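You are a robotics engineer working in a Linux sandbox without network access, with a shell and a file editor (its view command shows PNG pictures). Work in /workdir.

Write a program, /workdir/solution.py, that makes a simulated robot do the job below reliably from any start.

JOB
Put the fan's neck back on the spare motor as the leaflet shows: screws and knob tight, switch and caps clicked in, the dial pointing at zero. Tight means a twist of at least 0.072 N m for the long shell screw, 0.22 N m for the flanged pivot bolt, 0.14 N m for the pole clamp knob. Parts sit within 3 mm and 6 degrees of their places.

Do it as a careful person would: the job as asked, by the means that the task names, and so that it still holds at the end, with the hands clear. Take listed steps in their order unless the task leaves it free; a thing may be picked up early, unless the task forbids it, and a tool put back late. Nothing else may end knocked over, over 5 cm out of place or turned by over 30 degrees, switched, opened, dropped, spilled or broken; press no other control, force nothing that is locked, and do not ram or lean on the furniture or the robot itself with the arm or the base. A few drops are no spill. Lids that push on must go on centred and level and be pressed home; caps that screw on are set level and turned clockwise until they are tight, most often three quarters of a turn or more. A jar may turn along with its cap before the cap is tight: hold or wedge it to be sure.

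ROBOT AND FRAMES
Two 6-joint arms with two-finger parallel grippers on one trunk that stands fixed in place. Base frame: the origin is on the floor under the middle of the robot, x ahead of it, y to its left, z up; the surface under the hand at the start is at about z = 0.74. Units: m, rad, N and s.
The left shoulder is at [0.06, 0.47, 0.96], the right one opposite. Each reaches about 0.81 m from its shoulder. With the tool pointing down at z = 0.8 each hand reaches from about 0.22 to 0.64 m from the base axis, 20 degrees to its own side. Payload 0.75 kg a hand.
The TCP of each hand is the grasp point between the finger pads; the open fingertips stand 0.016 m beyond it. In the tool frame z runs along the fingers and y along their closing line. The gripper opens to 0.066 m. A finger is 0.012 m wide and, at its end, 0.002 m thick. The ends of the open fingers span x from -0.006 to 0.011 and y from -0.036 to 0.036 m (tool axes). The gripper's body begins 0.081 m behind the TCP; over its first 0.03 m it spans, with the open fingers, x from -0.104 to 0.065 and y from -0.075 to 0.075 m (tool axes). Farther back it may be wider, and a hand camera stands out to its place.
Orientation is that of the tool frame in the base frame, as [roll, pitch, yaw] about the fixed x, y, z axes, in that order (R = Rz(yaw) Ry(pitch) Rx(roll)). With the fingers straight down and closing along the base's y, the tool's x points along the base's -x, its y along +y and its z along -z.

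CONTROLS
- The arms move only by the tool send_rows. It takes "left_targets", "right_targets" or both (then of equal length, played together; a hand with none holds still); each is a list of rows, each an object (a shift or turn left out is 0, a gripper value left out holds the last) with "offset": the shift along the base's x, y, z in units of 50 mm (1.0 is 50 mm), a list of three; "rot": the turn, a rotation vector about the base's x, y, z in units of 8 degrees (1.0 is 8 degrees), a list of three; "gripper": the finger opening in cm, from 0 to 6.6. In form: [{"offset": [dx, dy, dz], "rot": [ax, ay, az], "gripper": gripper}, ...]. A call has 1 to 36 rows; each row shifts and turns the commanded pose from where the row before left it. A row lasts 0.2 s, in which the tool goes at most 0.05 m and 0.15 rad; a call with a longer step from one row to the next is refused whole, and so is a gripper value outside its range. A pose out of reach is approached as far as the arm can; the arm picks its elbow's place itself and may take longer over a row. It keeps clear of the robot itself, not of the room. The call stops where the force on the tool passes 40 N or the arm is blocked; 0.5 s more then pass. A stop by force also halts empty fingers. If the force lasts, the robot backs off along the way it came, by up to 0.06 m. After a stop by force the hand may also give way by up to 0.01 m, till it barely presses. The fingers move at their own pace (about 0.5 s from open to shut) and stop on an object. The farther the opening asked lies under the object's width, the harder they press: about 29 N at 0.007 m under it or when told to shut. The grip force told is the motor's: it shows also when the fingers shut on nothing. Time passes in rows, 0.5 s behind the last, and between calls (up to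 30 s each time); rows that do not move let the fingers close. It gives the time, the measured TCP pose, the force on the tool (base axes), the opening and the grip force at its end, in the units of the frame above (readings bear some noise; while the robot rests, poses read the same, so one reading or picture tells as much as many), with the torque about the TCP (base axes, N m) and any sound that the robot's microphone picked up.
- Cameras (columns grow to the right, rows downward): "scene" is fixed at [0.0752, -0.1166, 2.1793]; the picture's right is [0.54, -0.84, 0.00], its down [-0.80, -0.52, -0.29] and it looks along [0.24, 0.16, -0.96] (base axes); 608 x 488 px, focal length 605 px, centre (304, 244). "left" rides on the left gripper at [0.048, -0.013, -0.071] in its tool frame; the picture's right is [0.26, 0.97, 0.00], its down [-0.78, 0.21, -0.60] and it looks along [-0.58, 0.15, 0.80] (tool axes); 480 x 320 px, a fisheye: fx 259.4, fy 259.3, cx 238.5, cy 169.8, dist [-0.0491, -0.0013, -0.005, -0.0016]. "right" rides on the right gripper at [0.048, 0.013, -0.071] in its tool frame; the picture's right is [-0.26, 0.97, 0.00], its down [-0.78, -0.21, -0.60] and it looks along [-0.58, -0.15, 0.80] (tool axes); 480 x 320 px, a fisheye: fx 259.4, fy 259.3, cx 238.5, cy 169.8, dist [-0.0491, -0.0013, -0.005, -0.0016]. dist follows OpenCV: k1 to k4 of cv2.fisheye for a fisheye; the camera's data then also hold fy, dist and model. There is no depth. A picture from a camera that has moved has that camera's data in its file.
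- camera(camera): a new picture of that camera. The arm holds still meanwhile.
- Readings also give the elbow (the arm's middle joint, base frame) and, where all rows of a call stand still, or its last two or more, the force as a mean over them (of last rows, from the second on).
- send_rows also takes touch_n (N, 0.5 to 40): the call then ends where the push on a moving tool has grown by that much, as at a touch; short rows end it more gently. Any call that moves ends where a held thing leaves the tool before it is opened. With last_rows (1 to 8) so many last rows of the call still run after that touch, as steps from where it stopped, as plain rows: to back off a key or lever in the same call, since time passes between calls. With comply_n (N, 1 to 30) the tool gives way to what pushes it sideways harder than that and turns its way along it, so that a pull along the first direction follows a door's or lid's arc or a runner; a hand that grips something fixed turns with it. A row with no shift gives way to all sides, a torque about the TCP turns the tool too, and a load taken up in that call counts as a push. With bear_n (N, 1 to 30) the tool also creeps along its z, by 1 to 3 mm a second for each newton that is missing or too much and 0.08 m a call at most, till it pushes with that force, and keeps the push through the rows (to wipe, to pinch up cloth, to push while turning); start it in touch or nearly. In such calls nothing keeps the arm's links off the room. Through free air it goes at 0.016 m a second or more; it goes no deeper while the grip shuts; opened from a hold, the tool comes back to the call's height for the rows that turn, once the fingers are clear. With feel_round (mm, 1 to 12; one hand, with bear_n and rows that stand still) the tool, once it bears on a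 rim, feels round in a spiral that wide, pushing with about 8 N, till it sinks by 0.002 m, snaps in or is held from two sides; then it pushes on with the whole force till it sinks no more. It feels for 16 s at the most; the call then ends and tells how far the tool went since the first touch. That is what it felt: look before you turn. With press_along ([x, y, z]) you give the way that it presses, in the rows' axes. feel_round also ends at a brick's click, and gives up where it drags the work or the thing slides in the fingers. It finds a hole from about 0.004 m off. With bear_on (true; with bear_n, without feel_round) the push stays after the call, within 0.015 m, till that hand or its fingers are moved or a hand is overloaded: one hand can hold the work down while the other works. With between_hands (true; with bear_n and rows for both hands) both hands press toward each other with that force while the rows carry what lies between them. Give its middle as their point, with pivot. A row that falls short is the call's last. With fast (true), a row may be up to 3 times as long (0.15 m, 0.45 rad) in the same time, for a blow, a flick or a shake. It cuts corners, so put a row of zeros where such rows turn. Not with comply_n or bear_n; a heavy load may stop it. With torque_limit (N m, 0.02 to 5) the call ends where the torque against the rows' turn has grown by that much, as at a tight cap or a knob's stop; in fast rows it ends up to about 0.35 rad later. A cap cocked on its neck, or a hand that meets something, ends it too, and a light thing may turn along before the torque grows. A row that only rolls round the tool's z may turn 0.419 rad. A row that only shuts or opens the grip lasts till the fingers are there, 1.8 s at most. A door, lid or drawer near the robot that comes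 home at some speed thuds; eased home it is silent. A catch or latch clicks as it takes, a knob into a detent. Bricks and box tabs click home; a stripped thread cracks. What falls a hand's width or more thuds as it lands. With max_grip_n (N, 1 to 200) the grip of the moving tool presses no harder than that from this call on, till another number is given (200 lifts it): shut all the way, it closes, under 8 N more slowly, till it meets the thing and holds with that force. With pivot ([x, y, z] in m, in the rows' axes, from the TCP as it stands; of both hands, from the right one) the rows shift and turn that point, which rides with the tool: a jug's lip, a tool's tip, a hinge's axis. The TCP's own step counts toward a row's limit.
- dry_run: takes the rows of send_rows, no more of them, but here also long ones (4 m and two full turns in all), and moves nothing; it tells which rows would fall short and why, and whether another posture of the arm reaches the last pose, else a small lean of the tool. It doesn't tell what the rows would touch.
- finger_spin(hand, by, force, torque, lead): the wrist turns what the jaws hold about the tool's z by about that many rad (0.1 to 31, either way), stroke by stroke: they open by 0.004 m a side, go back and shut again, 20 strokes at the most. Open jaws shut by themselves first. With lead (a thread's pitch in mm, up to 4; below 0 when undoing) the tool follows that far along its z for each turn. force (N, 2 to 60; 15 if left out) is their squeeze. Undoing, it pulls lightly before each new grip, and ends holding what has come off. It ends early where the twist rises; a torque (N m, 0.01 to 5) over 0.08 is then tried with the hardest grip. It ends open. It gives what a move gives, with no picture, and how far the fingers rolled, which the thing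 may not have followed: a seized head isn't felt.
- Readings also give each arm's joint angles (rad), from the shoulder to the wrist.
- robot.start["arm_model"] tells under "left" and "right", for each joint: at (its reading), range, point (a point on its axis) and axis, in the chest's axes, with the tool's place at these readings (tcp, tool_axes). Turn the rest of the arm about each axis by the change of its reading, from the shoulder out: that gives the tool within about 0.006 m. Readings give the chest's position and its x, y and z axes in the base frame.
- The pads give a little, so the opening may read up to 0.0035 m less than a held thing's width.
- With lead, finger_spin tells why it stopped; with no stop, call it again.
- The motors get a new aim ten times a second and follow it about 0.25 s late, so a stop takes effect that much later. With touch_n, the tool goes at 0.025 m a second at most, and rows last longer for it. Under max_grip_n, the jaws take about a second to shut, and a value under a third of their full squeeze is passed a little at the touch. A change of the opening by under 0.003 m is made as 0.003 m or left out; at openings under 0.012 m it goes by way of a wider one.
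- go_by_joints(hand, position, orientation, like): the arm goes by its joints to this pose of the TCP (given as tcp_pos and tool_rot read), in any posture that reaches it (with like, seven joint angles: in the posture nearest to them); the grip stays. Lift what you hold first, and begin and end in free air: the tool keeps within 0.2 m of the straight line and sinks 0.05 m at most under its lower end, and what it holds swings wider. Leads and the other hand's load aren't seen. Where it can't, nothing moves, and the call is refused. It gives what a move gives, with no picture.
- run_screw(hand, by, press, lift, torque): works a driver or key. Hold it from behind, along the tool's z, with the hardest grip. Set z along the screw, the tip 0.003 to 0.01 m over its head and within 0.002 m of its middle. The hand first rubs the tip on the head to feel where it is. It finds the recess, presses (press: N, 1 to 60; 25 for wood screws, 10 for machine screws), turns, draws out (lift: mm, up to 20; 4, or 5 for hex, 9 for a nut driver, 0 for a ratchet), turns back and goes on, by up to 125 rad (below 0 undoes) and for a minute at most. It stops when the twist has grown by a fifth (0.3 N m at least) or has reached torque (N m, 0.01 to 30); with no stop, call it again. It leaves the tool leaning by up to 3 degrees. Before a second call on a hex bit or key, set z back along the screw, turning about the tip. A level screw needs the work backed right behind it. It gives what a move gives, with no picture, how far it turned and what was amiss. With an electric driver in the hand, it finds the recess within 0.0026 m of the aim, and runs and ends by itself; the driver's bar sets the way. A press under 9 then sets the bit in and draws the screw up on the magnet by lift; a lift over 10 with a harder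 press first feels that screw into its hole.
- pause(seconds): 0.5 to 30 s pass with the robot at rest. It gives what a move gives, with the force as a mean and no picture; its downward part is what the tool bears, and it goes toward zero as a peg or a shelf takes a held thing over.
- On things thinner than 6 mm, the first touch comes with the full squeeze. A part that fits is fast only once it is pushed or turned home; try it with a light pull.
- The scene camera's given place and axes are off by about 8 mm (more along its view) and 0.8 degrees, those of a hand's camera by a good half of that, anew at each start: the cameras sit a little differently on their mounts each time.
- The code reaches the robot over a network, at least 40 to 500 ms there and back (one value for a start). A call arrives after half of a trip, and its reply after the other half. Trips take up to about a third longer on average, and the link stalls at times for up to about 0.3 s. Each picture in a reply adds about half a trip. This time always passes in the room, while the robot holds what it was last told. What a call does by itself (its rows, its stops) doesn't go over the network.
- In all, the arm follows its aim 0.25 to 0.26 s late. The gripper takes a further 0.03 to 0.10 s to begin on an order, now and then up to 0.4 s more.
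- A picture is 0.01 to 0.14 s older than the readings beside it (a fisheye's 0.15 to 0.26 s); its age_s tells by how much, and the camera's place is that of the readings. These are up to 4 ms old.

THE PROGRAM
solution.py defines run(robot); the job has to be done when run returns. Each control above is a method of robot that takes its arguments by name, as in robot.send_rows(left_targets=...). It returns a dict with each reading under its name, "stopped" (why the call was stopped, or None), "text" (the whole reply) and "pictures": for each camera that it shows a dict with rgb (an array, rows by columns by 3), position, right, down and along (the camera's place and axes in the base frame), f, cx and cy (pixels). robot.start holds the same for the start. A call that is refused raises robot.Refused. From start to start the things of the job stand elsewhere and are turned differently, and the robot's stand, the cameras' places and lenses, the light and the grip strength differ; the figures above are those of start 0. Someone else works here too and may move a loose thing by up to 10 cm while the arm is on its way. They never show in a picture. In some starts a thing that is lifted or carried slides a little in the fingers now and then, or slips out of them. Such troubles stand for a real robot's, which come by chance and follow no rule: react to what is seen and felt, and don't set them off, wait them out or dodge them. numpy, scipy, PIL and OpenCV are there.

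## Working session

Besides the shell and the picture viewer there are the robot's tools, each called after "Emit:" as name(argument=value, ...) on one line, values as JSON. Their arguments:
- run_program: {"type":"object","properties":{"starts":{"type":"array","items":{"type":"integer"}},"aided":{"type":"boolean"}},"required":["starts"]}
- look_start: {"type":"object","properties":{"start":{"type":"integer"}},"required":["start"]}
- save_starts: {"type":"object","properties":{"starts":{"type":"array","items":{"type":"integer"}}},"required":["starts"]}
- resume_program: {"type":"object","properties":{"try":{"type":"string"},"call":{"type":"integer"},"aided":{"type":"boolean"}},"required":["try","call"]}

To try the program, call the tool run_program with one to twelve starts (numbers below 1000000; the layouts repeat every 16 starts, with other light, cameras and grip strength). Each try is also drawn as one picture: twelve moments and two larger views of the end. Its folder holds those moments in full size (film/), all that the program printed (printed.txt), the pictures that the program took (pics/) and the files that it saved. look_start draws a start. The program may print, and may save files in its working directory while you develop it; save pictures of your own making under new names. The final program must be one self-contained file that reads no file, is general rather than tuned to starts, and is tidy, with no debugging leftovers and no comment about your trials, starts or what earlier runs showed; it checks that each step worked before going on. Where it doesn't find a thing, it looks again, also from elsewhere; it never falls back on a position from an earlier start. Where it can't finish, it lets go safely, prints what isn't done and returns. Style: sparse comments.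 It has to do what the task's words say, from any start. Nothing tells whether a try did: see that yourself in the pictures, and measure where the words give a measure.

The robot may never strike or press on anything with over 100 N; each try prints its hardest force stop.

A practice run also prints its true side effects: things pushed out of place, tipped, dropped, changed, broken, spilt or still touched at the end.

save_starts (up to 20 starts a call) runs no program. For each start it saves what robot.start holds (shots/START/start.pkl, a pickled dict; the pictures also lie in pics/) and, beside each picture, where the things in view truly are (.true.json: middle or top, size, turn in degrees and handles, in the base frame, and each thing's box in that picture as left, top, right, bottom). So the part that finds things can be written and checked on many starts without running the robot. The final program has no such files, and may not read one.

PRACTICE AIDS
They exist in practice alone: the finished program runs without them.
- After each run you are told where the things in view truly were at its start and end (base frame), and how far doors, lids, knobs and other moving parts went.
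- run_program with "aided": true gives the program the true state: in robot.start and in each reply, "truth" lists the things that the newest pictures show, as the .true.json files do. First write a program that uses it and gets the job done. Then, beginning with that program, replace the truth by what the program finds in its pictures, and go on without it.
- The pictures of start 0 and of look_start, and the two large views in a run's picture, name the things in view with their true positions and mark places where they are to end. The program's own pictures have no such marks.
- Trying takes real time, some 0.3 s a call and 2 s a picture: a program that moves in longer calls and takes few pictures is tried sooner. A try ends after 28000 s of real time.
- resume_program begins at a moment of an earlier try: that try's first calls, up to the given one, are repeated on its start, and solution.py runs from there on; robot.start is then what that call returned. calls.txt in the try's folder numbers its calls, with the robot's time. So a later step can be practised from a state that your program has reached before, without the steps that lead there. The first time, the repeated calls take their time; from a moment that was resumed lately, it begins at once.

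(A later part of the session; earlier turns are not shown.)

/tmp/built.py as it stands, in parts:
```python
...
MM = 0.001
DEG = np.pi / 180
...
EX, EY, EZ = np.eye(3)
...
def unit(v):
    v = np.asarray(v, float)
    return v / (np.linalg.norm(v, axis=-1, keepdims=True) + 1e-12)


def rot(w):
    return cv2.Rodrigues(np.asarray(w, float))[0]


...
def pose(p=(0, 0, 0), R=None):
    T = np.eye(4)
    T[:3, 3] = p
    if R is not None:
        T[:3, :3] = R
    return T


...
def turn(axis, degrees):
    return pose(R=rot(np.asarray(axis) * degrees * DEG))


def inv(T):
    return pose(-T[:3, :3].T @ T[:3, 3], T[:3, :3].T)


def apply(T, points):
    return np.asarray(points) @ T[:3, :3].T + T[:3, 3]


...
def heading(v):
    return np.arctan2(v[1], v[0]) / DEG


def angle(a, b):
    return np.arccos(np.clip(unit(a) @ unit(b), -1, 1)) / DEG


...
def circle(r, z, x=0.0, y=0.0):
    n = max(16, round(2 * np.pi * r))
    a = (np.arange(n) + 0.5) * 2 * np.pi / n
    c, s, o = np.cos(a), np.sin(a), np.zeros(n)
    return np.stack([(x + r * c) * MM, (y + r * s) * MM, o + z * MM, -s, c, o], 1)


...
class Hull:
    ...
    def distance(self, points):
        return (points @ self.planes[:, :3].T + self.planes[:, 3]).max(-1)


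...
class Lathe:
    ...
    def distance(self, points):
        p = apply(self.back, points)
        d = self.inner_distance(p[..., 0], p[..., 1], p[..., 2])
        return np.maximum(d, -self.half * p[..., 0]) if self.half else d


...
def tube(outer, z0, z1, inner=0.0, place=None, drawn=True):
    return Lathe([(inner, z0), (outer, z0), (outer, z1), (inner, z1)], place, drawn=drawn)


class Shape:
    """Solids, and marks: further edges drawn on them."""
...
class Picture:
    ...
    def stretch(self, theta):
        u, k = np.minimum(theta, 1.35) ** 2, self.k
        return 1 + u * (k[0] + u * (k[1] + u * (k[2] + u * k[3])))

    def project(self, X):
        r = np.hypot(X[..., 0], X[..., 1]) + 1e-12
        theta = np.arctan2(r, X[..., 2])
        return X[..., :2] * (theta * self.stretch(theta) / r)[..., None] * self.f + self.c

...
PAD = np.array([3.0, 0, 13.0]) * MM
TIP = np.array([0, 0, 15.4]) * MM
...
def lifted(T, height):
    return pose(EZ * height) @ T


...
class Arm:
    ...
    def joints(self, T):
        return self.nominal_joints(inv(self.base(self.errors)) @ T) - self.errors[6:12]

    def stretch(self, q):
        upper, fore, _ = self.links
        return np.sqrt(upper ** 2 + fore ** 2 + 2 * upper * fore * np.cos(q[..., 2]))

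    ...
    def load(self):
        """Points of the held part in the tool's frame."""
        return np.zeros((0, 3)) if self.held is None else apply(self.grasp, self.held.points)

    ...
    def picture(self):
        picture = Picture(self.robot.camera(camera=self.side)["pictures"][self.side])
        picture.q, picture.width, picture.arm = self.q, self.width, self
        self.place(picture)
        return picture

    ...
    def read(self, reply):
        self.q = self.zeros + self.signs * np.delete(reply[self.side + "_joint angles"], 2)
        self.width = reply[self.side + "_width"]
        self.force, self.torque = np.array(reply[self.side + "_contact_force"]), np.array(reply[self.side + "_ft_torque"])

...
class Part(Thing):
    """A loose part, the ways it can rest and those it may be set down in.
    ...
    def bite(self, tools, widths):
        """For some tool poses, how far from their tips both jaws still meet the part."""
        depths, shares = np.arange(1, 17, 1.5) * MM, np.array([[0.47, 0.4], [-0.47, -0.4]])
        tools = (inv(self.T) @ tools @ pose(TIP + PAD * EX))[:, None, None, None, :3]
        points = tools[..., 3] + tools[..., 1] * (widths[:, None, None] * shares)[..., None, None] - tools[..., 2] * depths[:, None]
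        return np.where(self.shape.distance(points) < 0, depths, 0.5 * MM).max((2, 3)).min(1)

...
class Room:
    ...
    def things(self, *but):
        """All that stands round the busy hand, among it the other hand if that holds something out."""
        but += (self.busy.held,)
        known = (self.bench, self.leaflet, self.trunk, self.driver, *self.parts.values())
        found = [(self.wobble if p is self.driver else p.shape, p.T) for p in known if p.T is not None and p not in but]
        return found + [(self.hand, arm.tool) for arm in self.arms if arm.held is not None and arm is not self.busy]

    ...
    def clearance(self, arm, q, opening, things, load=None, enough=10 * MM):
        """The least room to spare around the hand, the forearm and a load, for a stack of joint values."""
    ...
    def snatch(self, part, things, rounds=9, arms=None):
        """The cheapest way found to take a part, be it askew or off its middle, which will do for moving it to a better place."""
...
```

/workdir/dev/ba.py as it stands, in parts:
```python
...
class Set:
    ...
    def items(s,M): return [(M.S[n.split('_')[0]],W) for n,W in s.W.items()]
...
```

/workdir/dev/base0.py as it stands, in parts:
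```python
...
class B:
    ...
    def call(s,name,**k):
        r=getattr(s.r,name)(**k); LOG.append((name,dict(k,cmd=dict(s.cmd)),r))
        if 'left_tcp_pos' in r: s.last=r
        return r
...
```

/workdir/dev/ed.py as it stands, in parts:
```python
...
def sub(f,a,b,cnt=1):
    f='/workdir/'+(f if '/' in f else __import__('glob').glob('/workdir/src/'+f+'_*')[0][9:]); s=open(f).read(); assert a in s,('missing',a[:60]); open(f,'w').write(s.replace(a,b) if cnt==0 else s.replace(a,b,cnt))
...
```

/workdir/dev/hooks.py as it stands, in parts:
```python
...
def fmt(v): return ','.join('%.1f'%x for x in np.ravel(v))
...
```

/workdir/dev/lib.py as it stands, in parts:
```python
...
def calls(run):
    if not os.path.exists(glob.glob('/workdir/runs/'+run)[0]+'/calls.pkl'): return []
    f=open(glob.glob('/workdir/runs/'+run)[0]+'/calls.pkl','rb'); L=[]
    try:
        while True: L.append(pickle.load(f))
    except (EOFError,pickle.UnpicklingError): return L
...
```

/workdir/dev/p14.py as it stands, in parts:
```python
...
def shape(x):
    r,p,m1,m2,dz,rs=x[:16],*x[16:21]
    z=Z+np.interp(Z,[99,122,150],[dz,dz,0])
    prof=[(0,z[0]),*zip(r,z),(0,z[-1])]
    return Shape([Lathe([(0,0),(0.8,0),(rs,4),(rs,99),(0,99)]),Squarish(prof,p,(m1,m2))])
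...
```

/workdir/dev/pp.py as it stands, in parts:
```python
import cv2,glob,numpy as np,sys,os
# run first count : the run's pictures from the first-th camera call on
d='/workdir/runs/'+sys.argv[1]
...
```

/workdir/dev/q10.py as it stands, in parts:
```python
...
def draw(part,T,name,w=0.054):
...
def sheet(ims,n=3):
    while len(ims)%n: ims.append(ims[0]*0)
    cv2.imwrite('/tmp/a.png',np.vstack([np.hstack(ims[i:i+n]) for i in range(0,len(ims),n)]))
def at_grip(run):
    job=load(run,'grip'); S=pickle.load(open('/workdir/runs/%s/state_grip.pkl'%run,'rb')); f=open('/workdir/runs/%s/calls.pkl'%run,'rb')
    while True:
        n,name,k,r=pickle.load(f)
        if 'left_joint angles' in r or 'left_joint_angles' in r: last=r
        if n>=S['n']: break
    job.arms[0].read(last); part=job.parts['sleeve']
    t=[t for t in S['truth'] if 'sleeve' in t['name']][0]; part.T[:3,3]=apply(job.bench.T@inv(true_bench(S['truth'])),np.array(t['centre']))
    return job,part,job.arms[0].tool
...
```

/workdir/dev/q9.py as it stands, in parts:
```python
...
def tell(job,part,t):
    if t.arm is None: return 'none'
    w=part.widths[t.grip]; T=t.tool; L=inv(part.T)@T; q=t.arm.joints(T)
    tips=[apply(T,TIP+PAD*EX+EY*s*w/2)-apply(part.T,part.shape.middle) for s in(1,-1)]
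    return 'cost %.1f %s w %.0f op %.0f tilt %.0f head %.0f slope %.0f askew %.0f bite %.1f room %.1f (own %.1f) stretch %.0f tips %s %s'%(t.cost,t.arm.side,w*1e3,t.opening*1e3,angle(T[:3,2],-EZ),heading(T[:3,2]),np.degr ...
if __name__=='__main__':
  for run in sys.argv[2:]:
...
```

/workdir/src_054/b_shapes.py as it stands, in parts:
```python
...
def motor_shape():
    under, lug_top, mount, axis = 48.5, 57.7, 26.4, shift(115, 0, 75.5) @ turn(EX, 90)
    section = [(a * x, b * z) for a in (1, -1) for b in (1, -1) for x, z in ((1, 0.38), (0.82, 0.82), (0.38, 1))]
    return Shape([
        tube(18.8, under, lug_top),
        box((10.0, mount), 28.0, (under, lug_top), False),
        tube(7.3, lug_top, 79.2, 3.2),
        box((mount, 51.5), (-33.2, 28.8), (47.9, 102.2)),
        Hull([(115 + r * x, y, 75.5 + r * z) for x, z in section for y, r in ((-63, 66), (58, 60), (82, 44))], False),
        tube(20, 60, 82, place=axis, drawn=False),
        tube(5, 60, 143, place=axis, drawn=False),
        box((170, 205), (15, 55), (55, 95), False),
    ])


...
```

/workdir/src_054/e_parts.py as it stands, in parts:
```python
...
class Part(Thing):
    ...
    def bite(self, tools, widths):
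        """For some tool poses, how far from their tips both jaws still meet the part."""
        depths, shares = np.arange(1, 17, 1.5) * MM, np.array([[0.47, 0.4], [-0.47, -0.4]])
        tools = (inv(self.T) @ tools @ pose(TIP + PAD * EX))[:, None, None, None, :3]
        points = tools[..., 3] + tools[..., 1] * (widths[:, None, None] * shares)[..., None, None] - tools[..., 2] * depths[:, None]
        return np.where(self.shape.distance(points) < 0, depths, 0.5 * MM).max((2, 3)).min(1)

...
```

View /tmp/a.png

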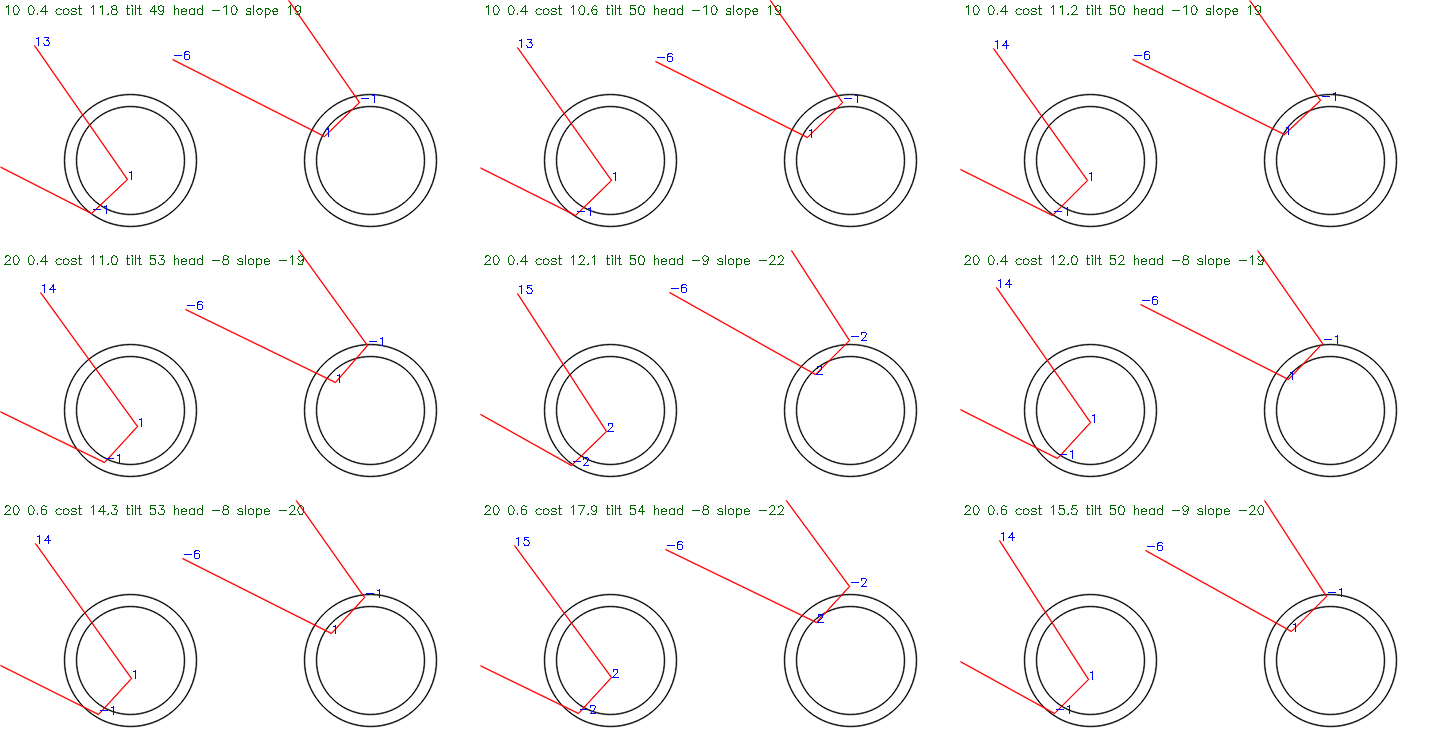

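```bash
cd /workdir/dev; export OMP_NUM_THREADS=1 OPENBLAS_NUM_THREADS=1; cat > q12.py <<'EOF'
from q10 import *
job=load('056_start204','take'); part=job.parts['sleeve']; arm=job.arms[0]; c=apply(part.T,part.shape.middle); ax=part.T[:3,2]*np.sign(part.T[1,2])
named=[(k,p.shape,p.T) for k,p in job.parts.items() if p.T is not None]+[('b%d'%i,Shape([s]),job.bench.T) for i,s in enumerate(job.bench.shape.solids)]+[('drv',job.wobble,job.driver.T)]
def tool(tilt,head,roll,depth,flip,up=0):
    z=turn(EZ,head)[:3,:3]@np.array([np.sin(tilt*DEG),0,-np.cos(tilt*DEG)]); y=unit(ax-z*(z@ax))*flip; y=rot(z*roll*DEG)@y
    R=np.stack([np.cross(y,z),y,z],1); T=pose(c+z*depth*MM+R[:,0]*flip*up*MM,R)@pose(-TIP-PAD*EX); return T
for flip in (1,-1):
 for tilt,head in ((44,-16),(47,-12),(50,-6),(50,-10),(55,-4),(55,-10)):
  for roll in (0,-8,8):
    T=tool(tilt,head,roll,-1,flip); q=arm.joints(T); sp={k:job.clearance(arm,q[None],0.066,[(s,P)],enough=0.02)[0]*1e3 for k,s,P in named}; tb=job.clearance(arm,q[None],0.066,[],enough=0.02)[0]*1e3
    print(flip,tilt,head,roll,'slope %.0f ask %.0f bite %.1f str %.0f/%.0f q4 %.2f q3 %.2f q5 %.1f tb %.0f'%(T[2,1]/DEG,np.degrees(np.arccos(abs(T[:3,1]@ax))),part.bite(T[None],np.array([0.052]))[0]*1e3,arm.stretch(q)*1e3,arm.stretch(arm.joints(lifted(T,0.035)))*1e3,q[4],q[3],q[5],tb),{k:round(v) for k,v in sp.items() if v<min(3,tb-0.01)})
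EOF
python q12.py
```

```text
1 44 -16 0 slope -13 ask 18 bite 0.5 str 591/590 q4 0.69 q3 0.51 q5 -1.1 tb 20 {'sleeve': 3, 'b18': -16, 'b19': -3}
1 44 -16 -8 slope -18 ask 19 bite 0.5 str 591/589 q4 0.68 q3 0.51 q5 -1.2 tb 8 {'sleeve': 3, 'b18': -16}
1 44 -16 8 slope -8 ask 19 bite 0.5 str 592/590 q4 0.69 q3 0.51 q5 -1.0 tb 20 {'sleeve': 2, 'b18': -15, 'b19': -7}
1 47 -12 0 slope -11 ask 16 bite 0.5 str 590/588 q4 0.68 q3 0.67 q5 -1.2 tb 20 {'sleeve': 3, 'b18': -12, 'b19': 0}
1 47 -12 -8 slope -16 ask 18 bite 0.5 str 590/588 q4 0.68 q3 0.67 q5 -1.4 tb 11 {'sleeve': 3, 'b18': -12}
1 47 -12 8 slope -5 ask 18 bite 0.5 str 590/588 q4 0.69 q3 0.67 q5 -1.1 tb 20 {'sleeve': 3, 'screw1': -1, 'b18': -12, 'b19': -4}
1 50 -6 0 slope -8 ask 12 bite 0.5 str 594/592 q4 0.76 q3 0.81 q5 -1.3 tb 20 {'screw1': 2, 'screw2': 1, 'b7': 2, 'b18': -6}
1 50 -6 -8 slope -14 ask 14 bite 0.5 str 594/591 q4 0.76 q3 0.81 q5 -1.5 tb 18 {'b18': -5}
1 50 -6 8 slope -2 ask 14 bite 0.5 str 594/592 q4 0.77 q3 0.80 q5 -1.2 tb 20 {'screw1': -3, 'screw2': -4, 'b18': -5}
1 50 -10 0 slope -10 ask 15 bite 0.5 str 587/585 q4 0.67 q3 0.81 q5 -1.4 tb 20 {'sleeve': 3, 'screw1': 0, 'b7': 3, 'b18': -11}
1 50 -10 -8 slope -16 ask 17 bite 0.5 str 587/584 q4 0.67 q3 0.82 q5 -1.5 tb 13 {'sleeve': 3, 'b18': -11}
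1 50 -10 8 slope -4 ask 17 bite 0.5 str 588/585 q4 0.67 q3 0.81 q5 -1.2 tb 20 {'sleeve': 3, 'screw1': -6, 'screw2': 0, 'b18': -10, 'b19': 0}
1 55 -4 0 slope -6 ask 11 bite 0.5 str 591/587 q4 0.75 q3 1.01 q5 -1.5 tb 20 {'screw1': 1, 'screw2': -5, 'b18': -3}
1 55 -4 -8 slope -13 ask 14 bite 0.5 str 591/587 q4 0.75 q3 1.01 q5 -1.7 tb 19 {'screw2': 1, 'b7': 2, 'b18': -2}
1 55 -4 8 slope 0 ask 14 bite 0.5 str 591/588 q4 0.75 q3 1.00 q5 -1.4 tb 20 {'screw1': -1, 'screw2': -4, 'b7': 2, 'b18': -3}
1 55 -10 0 slope -9 ask 16 bite 0.5 str 580/576 q4 0.61 q3 1.07 q5 -1.6 tb 20 {'sleeve': 3, 'screw1': -5, 'screw2': -1, 'b18': -12}
1 55 -10 -8 slope -16 ask 18 bite 0.5 str 579/576 q4 0.61 q3 1.07 q5 -1.7 tb 11 {'sleeve': 3, 'screw1': 0, 'b18': -7}
1 55 -10 8 slope -3 ask 18 bite 0.5 str 580/576 q4 0.61 q3 1.07 q5 -1.4 tb 20 {'sleeve': 3, 'screw1': -7, 'screw2': 1, 'b7': 2, 'b18': -10, 'b19': 2}
-1 44 -16 0 slope 13 ask 18 bite 0.5 str 589/587 q4 0.67 q3 0.53 q5 2.0 tb 20 {'sleeve': 3, 'b18': -15, 'b19': 1}
-1 44 -16 -8 slope 18 ask 19 bite 0.5 str 589/587 q4 0.67 q3 0.53 q5 1.9 tb 6 {'sleeve': 2, 'b18': -14}
-1 44 -16 8 slope 8 ask 19 bite 0.5 str 589/587 q4 0.67 q3 0.54 q5 2.2 tb 20 {'sleeve': 3, 'screw1': 0, 'b18': -15, 'b19': -5}
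-1 47 -12 0 slope 11 ask 16 bite 0.5 str 588/585 q4 0.67 q3 0.70 q5 1.9 tb 20 {'sleeve': 3, 'screw1': 0, 'b18': -12}
-1 47 -12 -8 slope 16 ask 18 bite 0.5 str 588/586 q4 0.67 q3 0.69 q5 1.7 tb 9 {'sleeve': 3, 'b18': -11}
-1 47 -12 8 slope 5 ask 18 bite 0.5 str 588/585 q4 0.67 q3 0.70 q5 2.0 tb 20 {'sleeve': 3, 'screw1': -5, 'screw2': 2, 'b18': -12, 'b19': -1}
-1 50 -6 0 slope 8 ask 12 bite 0.5 str 592/589 q4 0.75 q3 0.83 q5 1.8 tb -3 {'screw2': -4, 'b18': -5}
-1 50 -6 -8 slope 14 ask 14 bite 0.5 str 593/590 q4 0.75 q3 0.83 q5 1.6 tb -1 {'b18': -4}
-1 50 -6 8 slope 2 ask 14 bite 0.5 str 592/589 q4 0.75 q3 0.83 q5 1.9 tb -3 {'screw1': -4, 'screw2': -4, 'b18': -5}
-1 50 -10 0 slope 10 ask 15 bite 0.5 str 586/583 q4 0.66 q3 0.84 q5 1.8 tb -2 {'screw1': -3, 'b18': -10}
-1 50 -10 -8 slope 16 ask 17 bite 0.5 str 586/583 q4 0.66 q3 0.84 q5 1.6 tb -0 {'b18': -7}
-1 50 -10 8 slope 4 ask 17 bite 0.5 str 585/582 q4 0.66 q3 0.84 q5 1.9 tb -3 {'screw1': -6, 'b18': -10}
-1 55 -4 0 slope 6 ask 11 bite 0.5 str 590/586 q4 0.74 q3 1.03 q5 1.6 tb -16 {}
-1 55 -4 -8 slope 13 ask 14 bite 0.5 str 590/586 q4 0.75 q3 1.02 q5 1.5 tb -15 {}
-1 55 -4 8 slope -0 ask 14 bite 0.5 str 589/586 q4 0.74 q3 1.03 q5 1.7 tb -16 {}
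-1 55 -10 0 slope 9 ask 16 bite 0.5 str 578/574 q4 0.60 q3 1.09 q5 1.5 tb -16 {}
-1 55 -10 -8 slope 16 ask 18 bite 0.5 str 579/575 q4 0.61 q3 1.09 q5 1.4 tb -14 {}
-1 55 -10 8 slope 3 ask 18 bite 0.5 str 578/574 q4 0.60 q3 1.10 q5 1.7 tb -16 {}
```

```bash
cd /workdir/dev; export OMP_NUM_THREADS=1 OPENBLAS_NUM_THREADS=1; cat > q11.py <<'EOF'
from q10 import *
import time
def bite(self,tools,widths):
    depths, shares = np.arange(1, 26, 1.5) * MM, np.array([[0.47, 0.4], [-0.47, -0.4]])
    tools = (inv(self.T) @ tools @ pose(TIP + PAD * EX))[:, None, None, None, :3]
    points = tools[..., 3] + tools[..., 1] * (widths[:, None, None] * shares)[..., None, None] - tools[..., 2] * depths[:, None]
    return np.where(self.shape.distance(points) < 0, depths, 0.5 * MM).max((2, 3)).min(1)
Part.bite=bite
ims=[]
for run in sys.argv[1:]:
  for ask,f,rounds,scr in ((10,12,9,1),(10,12,40,1),(10,18,40,1),(10,12,40,0)):
    job=load(run,'take'); part=job.parts['sleeve']; part.askews=np.where(part.widths>0.05,ask,part.askews)
    if not scr: job.parts['screw1'].T=job.parts['screw2'].T=None
    old=part.bite; part.bite=lambda tools,widths: old(tools,widths)/np.where(widths>0.05,f/5,1)
    for i in range(3):
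        t0=time.time(); t=job.snatch(part,job.things(part),rounds); part.bite,b=old,part.bite; print(f,rounds,scr,tell(job,part,t),'%.1fs'%(time.time()-t0)); part.bite=b
        if t.arm: T=t.tool; ims.append(draw(part,T,'%d %.1f cost %.1f tilt %.0f head %.0f slope %.0f'%(ask,f,t.cost,angle(T[:3,2],-EZ),heading(T[:3,2]),T[2,1]/DEG)))
sheet(ims)
EOF
python q11.py 056_start204
```

```text
12 9 1 cost 11.4 left w 52 op 66 tilt 48 head -9 slope 18 askew 18 bite 5.5 room 1.2 (own 1.1) stretch 585 tips [ -4. -24.   9.] [-10.  25.  -7.] 2.0s
12 9 1 cost 10.6 left w 52 op 66 tilt 50 head -10 slope 19 askew 20 bite 7.0 room -0.4 (own -0.4) stretch 584 tips [ -2. -23.   9.] [-8. 25. -8.] 1.9s
12 9 1 cost 11.2 left w 52 op 66 tilt 50 head -10 slope 20 askew 20 bite 5.5 room 0.9 (own 1.1) stretch 584 tips [ -2. -25.  10.] [-9. 23. -8.] 1.9s
12 40 1 cost 10.8 left w 52 op 66 tilt 50 head -10 slope 21 askew 21 bite 7.0 room -0.4 (own -0.4) stretch 583 tips [  0. -22.  10.] [-7. 26. -8.] 6.0s
12 40 1 cost 11.4 left w 52 op 66 tilt 52 head -8 slope -19 askew 20 bite 5.5 room 1.0 (own 2.7) stretch 583 tips [-9. 23. -8.] [ -3. -25.  10.] 5.5s
12 40 1 cost 11.2 left w 52 op 66 tilt 54 head -9 slope -20 askew 21 bite 7.0 room -0.6 (own -0.6) stretch 581 tips [-7. 24. -9.] [ -1. -24.   9.] 5.1s
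18 40 1 cost 14.1 left w 52 op 66 tilt 49 head -10 slope 20 askew 20 bite 7.0 room -0.0 (own -0.0) stretch 584 tips [ -1. -23.   9.] [-8. 26. -8.] 6.7s
18 40 1 cost 14.6 left w 52 op 66 tilt 53 head -8 slope -19 askew 20 bite 7.0 room 0.2 (own -0.1) stretch 582 tips [-8. 26. -8.] [ -2. -22.   9.] 7.4s
18 40 1 cost 15.1 left w 52 op 66 tilt 51 head -11 slope 21 askew 21 bite 7.0 room -0.9 (own -0.9) stretch 582 tips [ -1. -25.  10.] [-7. 23. -9.] 7.5s
12 40 0 cost 10.0 left w 52 op 66 tilt 57 head -8 slope -17 askew 18 bite 7.0 room -0.1 (own -0.1) stretch 577 tips [-7. 25. -9.] [ -4. -25.   6.] 4.1s
12 40 0 cost 10.0 left w 52 op 66 tilt 57 head -8 slope -16 askew 17 bite 7.0 room 1.5 (own 1.5) stretch 578 tips [-7. 26. -8.] [ -4. -24.   6.] 5.1s
12 40 0 cost 10.4 left w 52 op 65 tilt 58 head -8 slope -14 askew 16 bite 7.0 room 0.8 (own 0.9) stretch 576 tips [-6. 26. -8.] [ -5. -24.   5.] 5.0s
```

View /tmp/a.png

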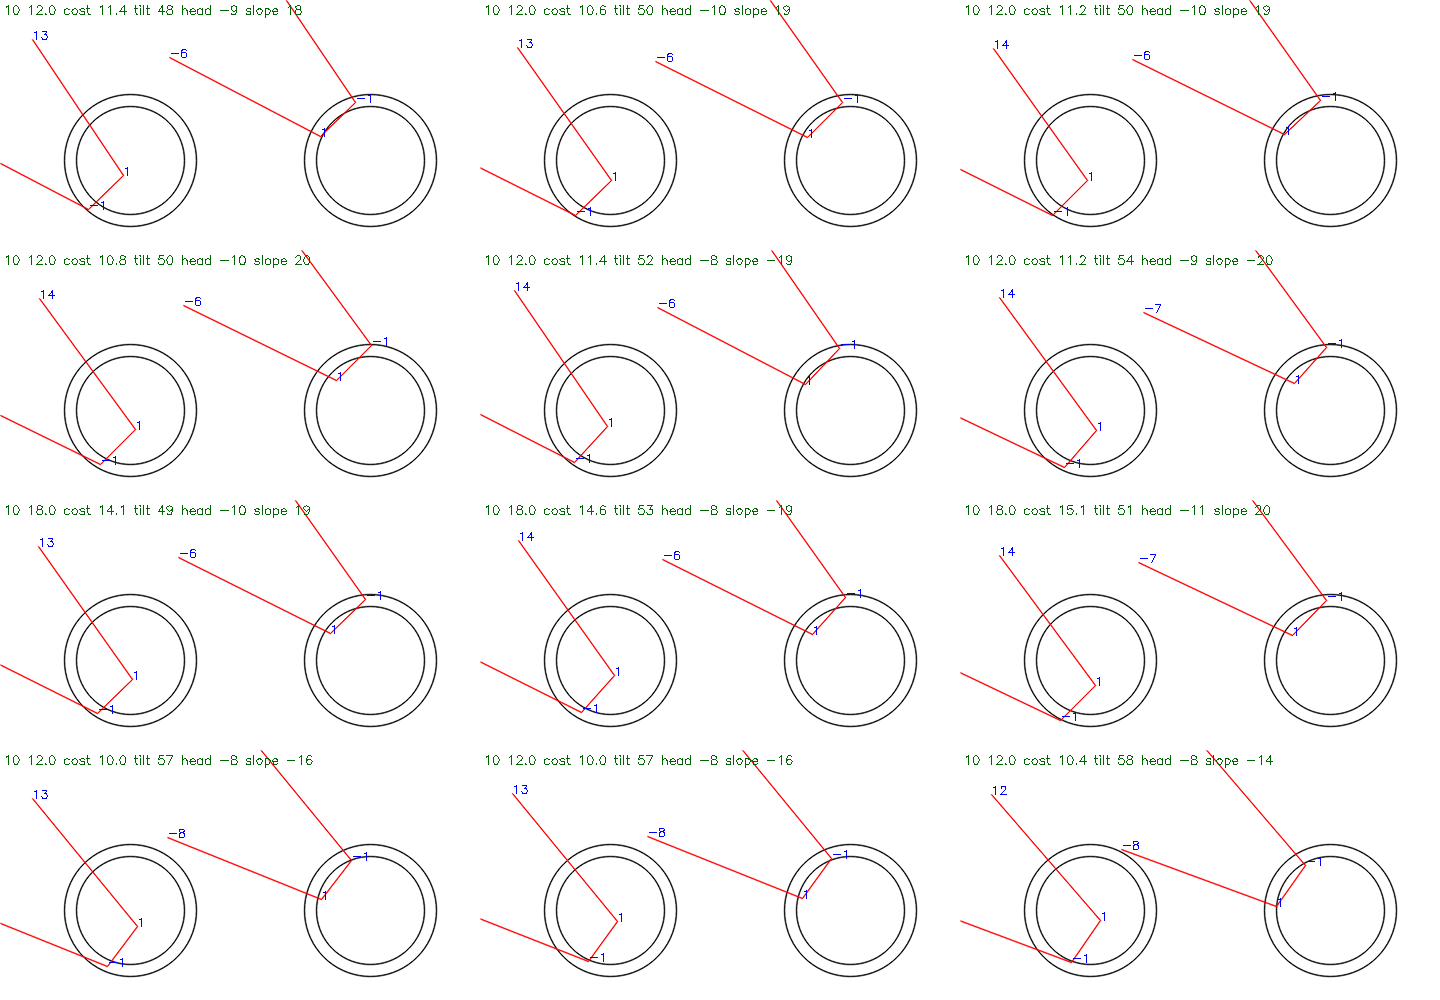

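```bash
cd /workdir/dev; export OMP_NUM_THREADS=1 OPENBLAS_NUM_THREADS=1; cat > q13.py <<'EOF'
from q9 import *
def pictures(run,job):
    f=open('/workdir/runs/%s/calls.pkl'%run,'rb'); last=None
    while True:
        try: n,name,k,r=pickle.load(f)
        except EOFError: return
        if 'left_tcp_pos' in r: last=r
        if name=='camera' and k['camera']!='scene':
            for a in job.arms: a.read(last)
            arm=job.arms[k['camera']=='right']; arm.robot.next=r['pictures'][k['camera']]; yield n,arm.picture()
if __name__=='__main__':
    run=sys.argv[1]; job=load(run,'take'); ims=[]
    sol=job.bench.shape.solids[18]; C=sol.corners
    for n,p in pictures(run,job):
        X=apply(inv(p.T)@job.bench.T,np.array([[0.06,-0.063,0.07]])); uv=p.project(X)[0]
        if not(20<uv[0]<460 and 20<uv[1]<300): continue
        k=2.0; M=np.array([[-k,0,240+k*uv[0]],[0,-k,200+k*uv[1]]]); im=cv2.warpAffine(p.rgb[:,:,::-1].copy(),M,(480,400),flags=cv2.INTER_CUBIC)
        for y,col in ((-0.063,(0,0,255)),(0.058,(255,0,0))):
            P=C[np.abs(C[:,1]-y)<1e-3]; P=P[np.argsort(np.arctan2(P[:,2]-0.0755,P[:,0]-0.115))]; P=np.vstack([np.linspace(a,b,12) for a,b in zip(P,np.roll(P,1,0))])
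            for q in p.project(apply(inv(p.T)@job.bench.T,P))@M[:,:2].T+M[:,2]: cv2.circle(im,tuple(np.round(q).astype(int)),1,col,-1)
        cv2.putText(im,'%d %s'%(n,fmt((apply(inv(job.bench.T),p.T[:3,3])*1e3).round()) if 0 else (apply(inv(job.bench.T),p.T[:3,3])*1e3).round()),(3,14),0,0.5,(0,255,0),1); ims.append(im)
    print(len(ims)); ims=ims[-9:]
    while len(ims)%3: ims.append(ims[0]*0)
    cv2.imwrite('/tmp/a.png',np.vstack([np.hstack(ims[i:i+3]) for i in range(0,len(ims),3)]))
EOF
python q13.py 056_start1084; python - <<'EOF'
import cv2
im=cv2.imread('/workdir/runs/056_start1084/film/11_%s'%[f for f in sorted(__import__('os').listdir('/workdir/runs/056_start1084/film'))][-1][3:]); print(im.shape)
EOF
```

```text
18
(400, 640, 3)
```

View /tmp/a.png

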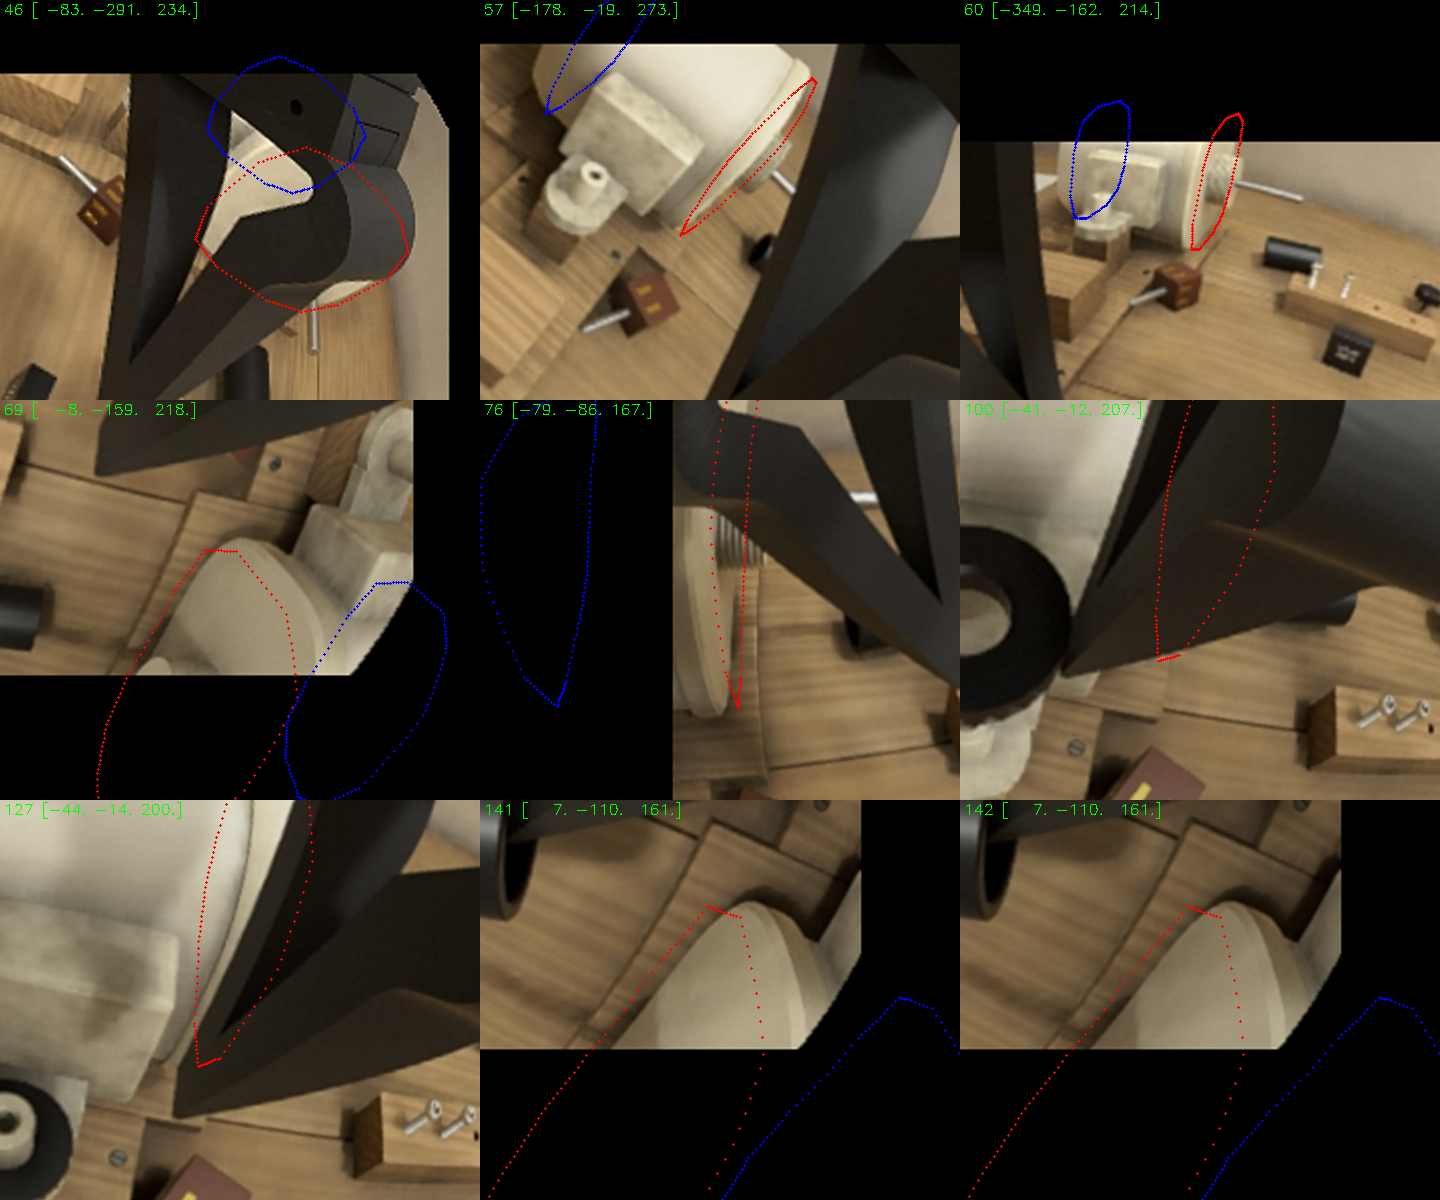

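View /workdir/runs/056_start1036/film.png

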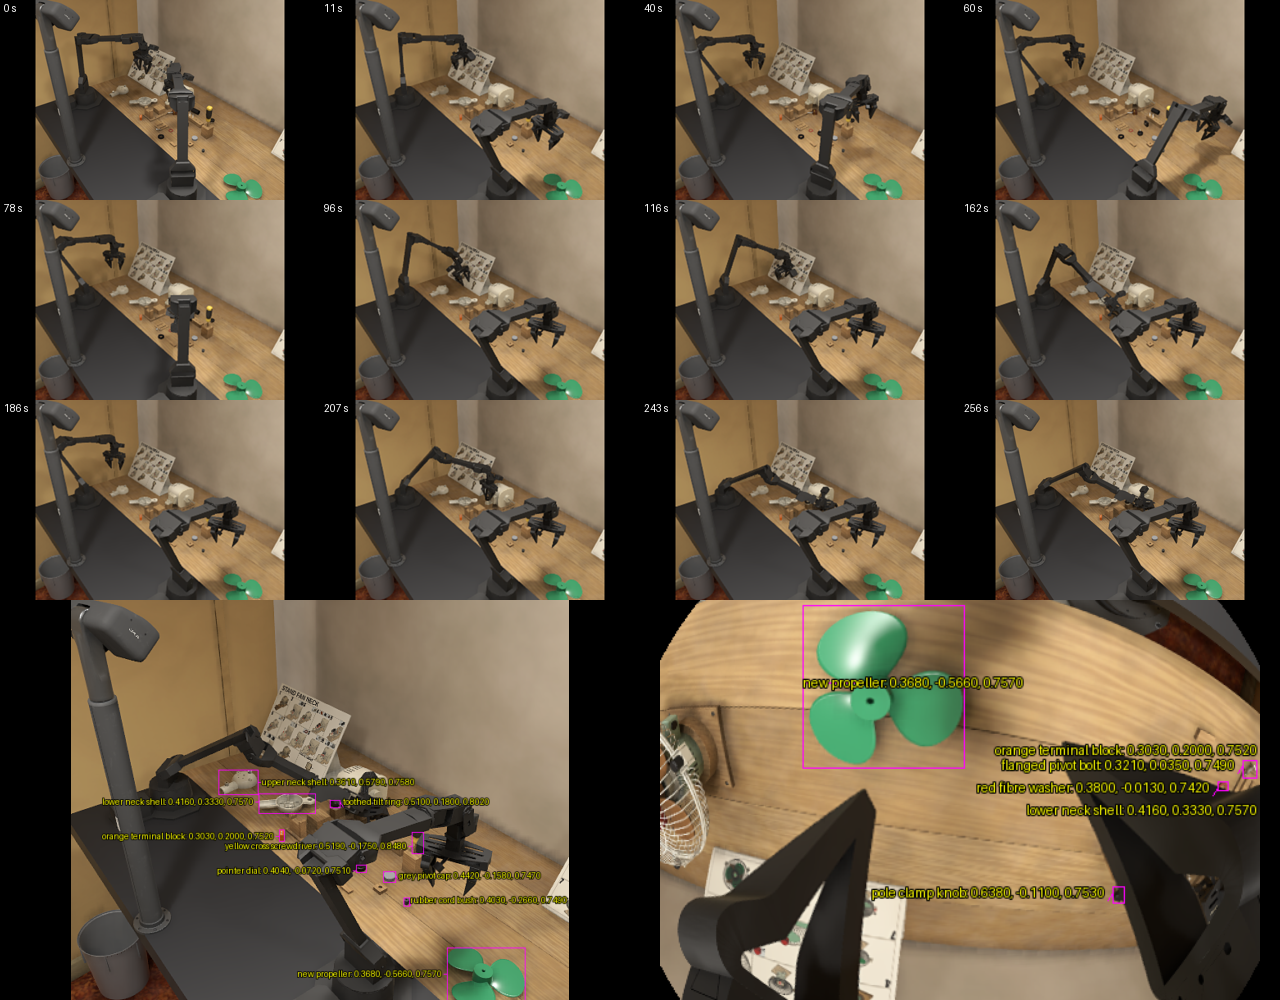

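```bash
cd /workdir/dev; export OMP_NUM_THREADS=1 OPENBLAS_NUM_THREADS=1; cat > q14.py <<'EOF'
from q13 import *
rings=eval(sys.argv[1]); ims=[]
section=np.array([(a*x,b*z) for a in(1,-1) for b in(1,-1) for x,z in((1,0.38),(0.82,0.82),(0.38,1))]); section=section[np.argsort(np.arctan2(section[:,1],section[:,0]))]
for run,ns in (('056_start1084',(57,60,69,76,141)),('056_start620',(132,)),('056_start204',(124,))):
    job=load(run,'take')
    for n,p in pictures(run,job):
        if n not in ns: continue
        uv=p.project(apply(inv(p.T)@job.bench.T,np.array([[0.07,-0.056,0.06]])))[0]; uv=np.clip(uv,[75,65],[405,255])
        k=3.0; M=np.array([[-k,0,220+k*uv[0]],[0,-k,200+k*uv[1]]]); im=cv2.warpAffine(p.rgb[:,:,::-1].copy(),M,(440,400),flags=cv2.INTER_CUBIC)
        for (y,r),col in zip(rings,((0,0,255),(255,0,0),(0,160,0))):
            P=np.array([(115+r*x,y,75.5+r*z) for x,z in section])*MM; P=np.vstack([np.linspace(a,b,10) for a,b in zip(P,np.roll(P,1,0))])
            for q in p.project(apply(inv(p.T)@job.bench.T,P))@M[:,:2].T+M[:,2]: cv2.circle(im,tuple(np.round(q).astype(int)),1,col,-1)
        cv2.putText(im,'%d %s'%(n,(apply(inv(job.bench.T),p.T[:3,3])*1e3).round()),(3,14),0,0.5,(0,255,0),1); ims.append(im)
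ims=ims[:6]
while len(ims)%3: ims.append(ims[0]*0)
cv2.imwrite('/tmp/a.png',np.vstack([np.hstack(ims[i:i+3]) for i in range(0,len(ims),3)]))
EOF
python q14.py "((-54,65),(-58,60))"
```

```text
(no output)
```

View /tmp/a.png

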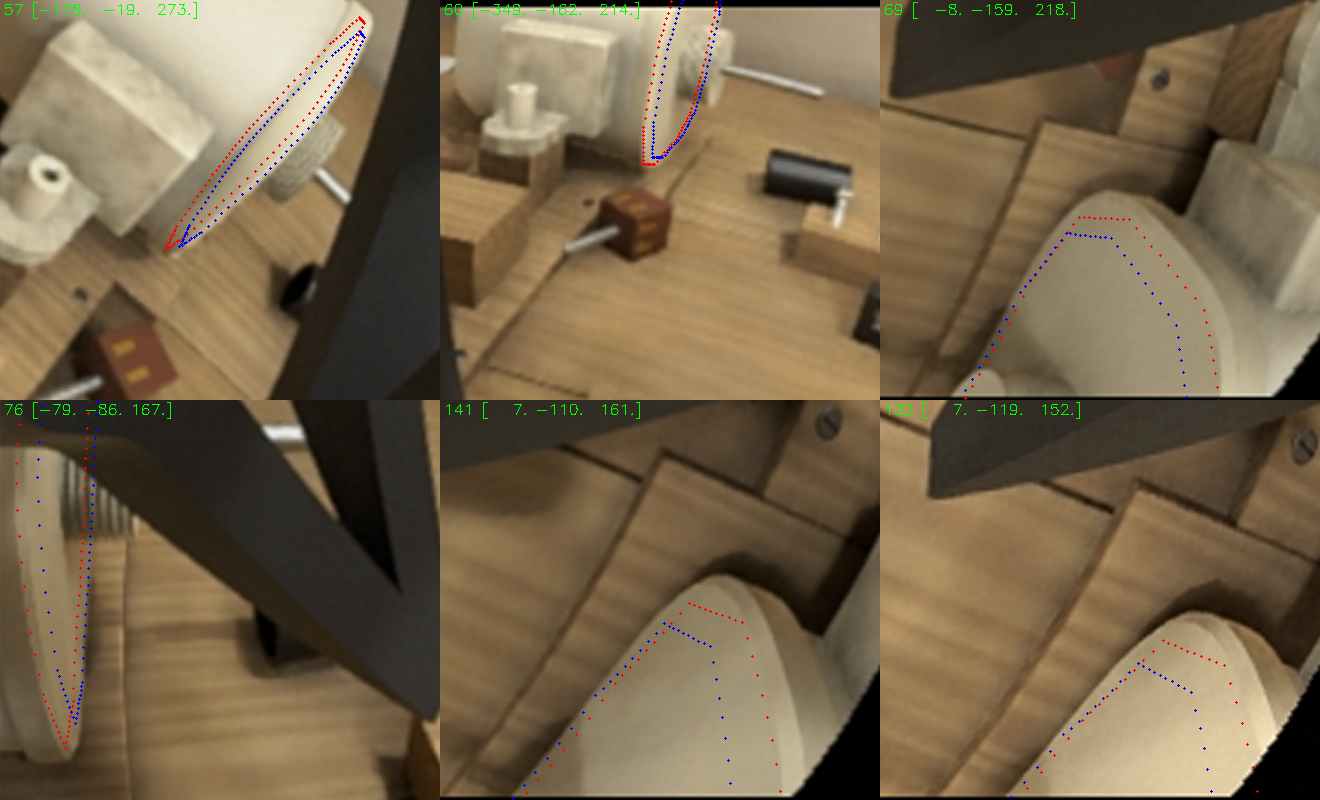

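```bash
cd /workdir/dev; export OMP_NUM_THREADS=1 OPENBLAS_NUM_THREADS=1; cat ed.py; PYTHONPATH=.:$PYTHONPATH python - <<'EOF'
from ed import *
sub('b','for y, r in ((-63, 66), (58, 60), (82, 44))','for y, r in ((-57, 66), (58, 60), (82, 44))')
sub('b','tube(20, 60, 82, place=axis','tube(20, 55, 82, place=axis')
sub('e','np.arange(1, 17, 1.5) * MM','np.arange(1, 26, 1.5) * MM')
EOF
cat > q11.py <<'EOF'
from q10 import *
import time
ims=[]
for run in sys.argv[1:]:
  for ask,f,rounds,scr in ((10,5,9,1),(10,12,9,1),(10,18,9,1),(20,18,30,1)):
    job=load(run,'take'); part=job.parts['sleeve']; part.askews=np.where(part.widths>0.05,ask,part.askews)
    old=part.bite; part.bite=lambda tools,widths: old(tools,widths)/np.where(widths>0.05,f/5,1)
    for i in range(3):
        t0=time.time(); t=job.snatch(part,job.things(part),rounds); part.bite,b=old,part.bite; print(f,rounds,scr,tell(job,part,t),'%.1fs'%(time.time()-t0)); part.bite=b
        if t.arm: T=t.tool; ims.append(draw(part,T,'%d %.1f cost %.1f tilt %.0f head %.0f slope %.0f'%(ask,f,t.cost,angle(T[:3,2],-EZ),heading(T[:3,2]),T[2,1]/DEG)))
sheet(ims)
EOF
python q11.py 056_start204
```

```text
import re
def sub(f,a,b,cnt=1):
    f='/workdir/'+(f if '/' in f else __import__('glob').glob('/workdir/src/'+f+'_*')[0][9:]); s=open(f).read(); assert a in s,('missing',a[:60]); open(f,'w').write(s.replace(a,b) if cnt==0 else s.replace(a,b,cnt))
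def put(f,name,text):
    """Replaces the def/class of that name (at the indentation of text)."""
    f='/workdir/'+(f if '/' in f else __import__('glob').glob('/workdir/src/'+f+'_*')[0][9:]); s=open(f).read()
    m=re.search(r'^( *)(def|class) %s\b.*\n(?:(?:\1 .*)?\n)*'%name,s,re.M); assert m,name
    old=m.group(0); tail=old[len(old.rstrip('\n')):]
    open(f,'w').write(s[:m.start()]+(text.strip('\n')+tail if text.strip() else '')+s[m.end():])
5 9 1 cost 7.8 left w 52 op 66 tilt 48 head -10 slope 19 askew 19 bite 5.5 room 0.0 (own 0.0) stretch 585 tips [ -4. -24.   9.] [-11.  25.  -8.] 2.0s
5 9 1 cost 8.2 left w 52 op 66 tilt 51 head -10 slope 18 askew 19 bite 4.0 room 0.6 (own 1.2) stretch 583 tips [ -3. -27.  11.] [-8. 22. -5.] 1.8s
5 9 1 cost 8.2 left w 52 op 66 tilt 52 head -9 slope -21 askew 21 bite 4.0 room 0.8 (own 0.8) stretch 583 tips [-10.  22.  -8.] [ -3. -26.  10.] 3.1s
12 9 1 cost 12.0 left w 52 op 66 tilt 49 head -11 slope 20 askew 20 bite 5.5 room -0.2 (own -0.2) stretch 583 tips [ -3. -23.   9.] [-10.  25.  -8.] 2.0s
12 9 1 cost 13.9 left w 52 op 66 tilt 51 head -11 slope 21 askew 21 bite 5.5 room -0.8 (own -0.8) stretch 583 tips [ -1. -28.  10.] [-7. 20. -9.] 2.5s
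12 9 1 cost 12.7 left w 52 op 66 tilt 51 head -9 slope -22 askew 22 bite 5.5 room -0.1 (own -0.1) stretch 584 tips [-9. 22. -8.] [ -0. -25.  11.] 1.8s
18 9 1 cost 18.1 left w 52 op 66 tilt 49 head -9 slope 20 askew 20 bite 5.5 room 1.4 (own 0.5) stretch 584 tips [ -2. -23.  11.] [-9. 26. -7.] 1.6s
18 9 1 cost 19.6 left w 52 op 66 tilt 50 head -12 slope 20 askew 21 bite 5.5 room -0.4 (own -0.4) stretch 583 tips [ -3. -28.  10.] [-8. 21. -8.] 1.8s
18 9 1 cost 19.0 left w 52 op 66 tilt 51 head -10 slope -22 askew 22 bite 5.5 room -1.0 (own -1.0) stretch 583 tips [-10.  22.  -9.] [ -2. -26.  10.] 2.6s
18 30 1 cost 14.4 left w 52 op 66 tilt 50 head -9 slope 21 askew 21 bite 7.0 room 0.9 (own 0.4) stretch 583 tips [  0. -22.  11.] [-7. 26. -8.] 10.2s
18 30 1 cost 17.3 left w 52 op 66 tilt 51 head -11 slope 21 askew 21 bite 7.0 room -1.2 (own -1.2) stretch 582 tips [ -1. -25.   9.] [-7. 23. -9.] 7.9s
18 30 1 cost 15.0 left w 52 op 66 tilt 54 head -8 slope -20 askew 21 bite 7.0 room -0.4 (own -0.4) stretch 582 tips [-7. 26. -9.] [ -0. -23.   9.] 6.2s
```

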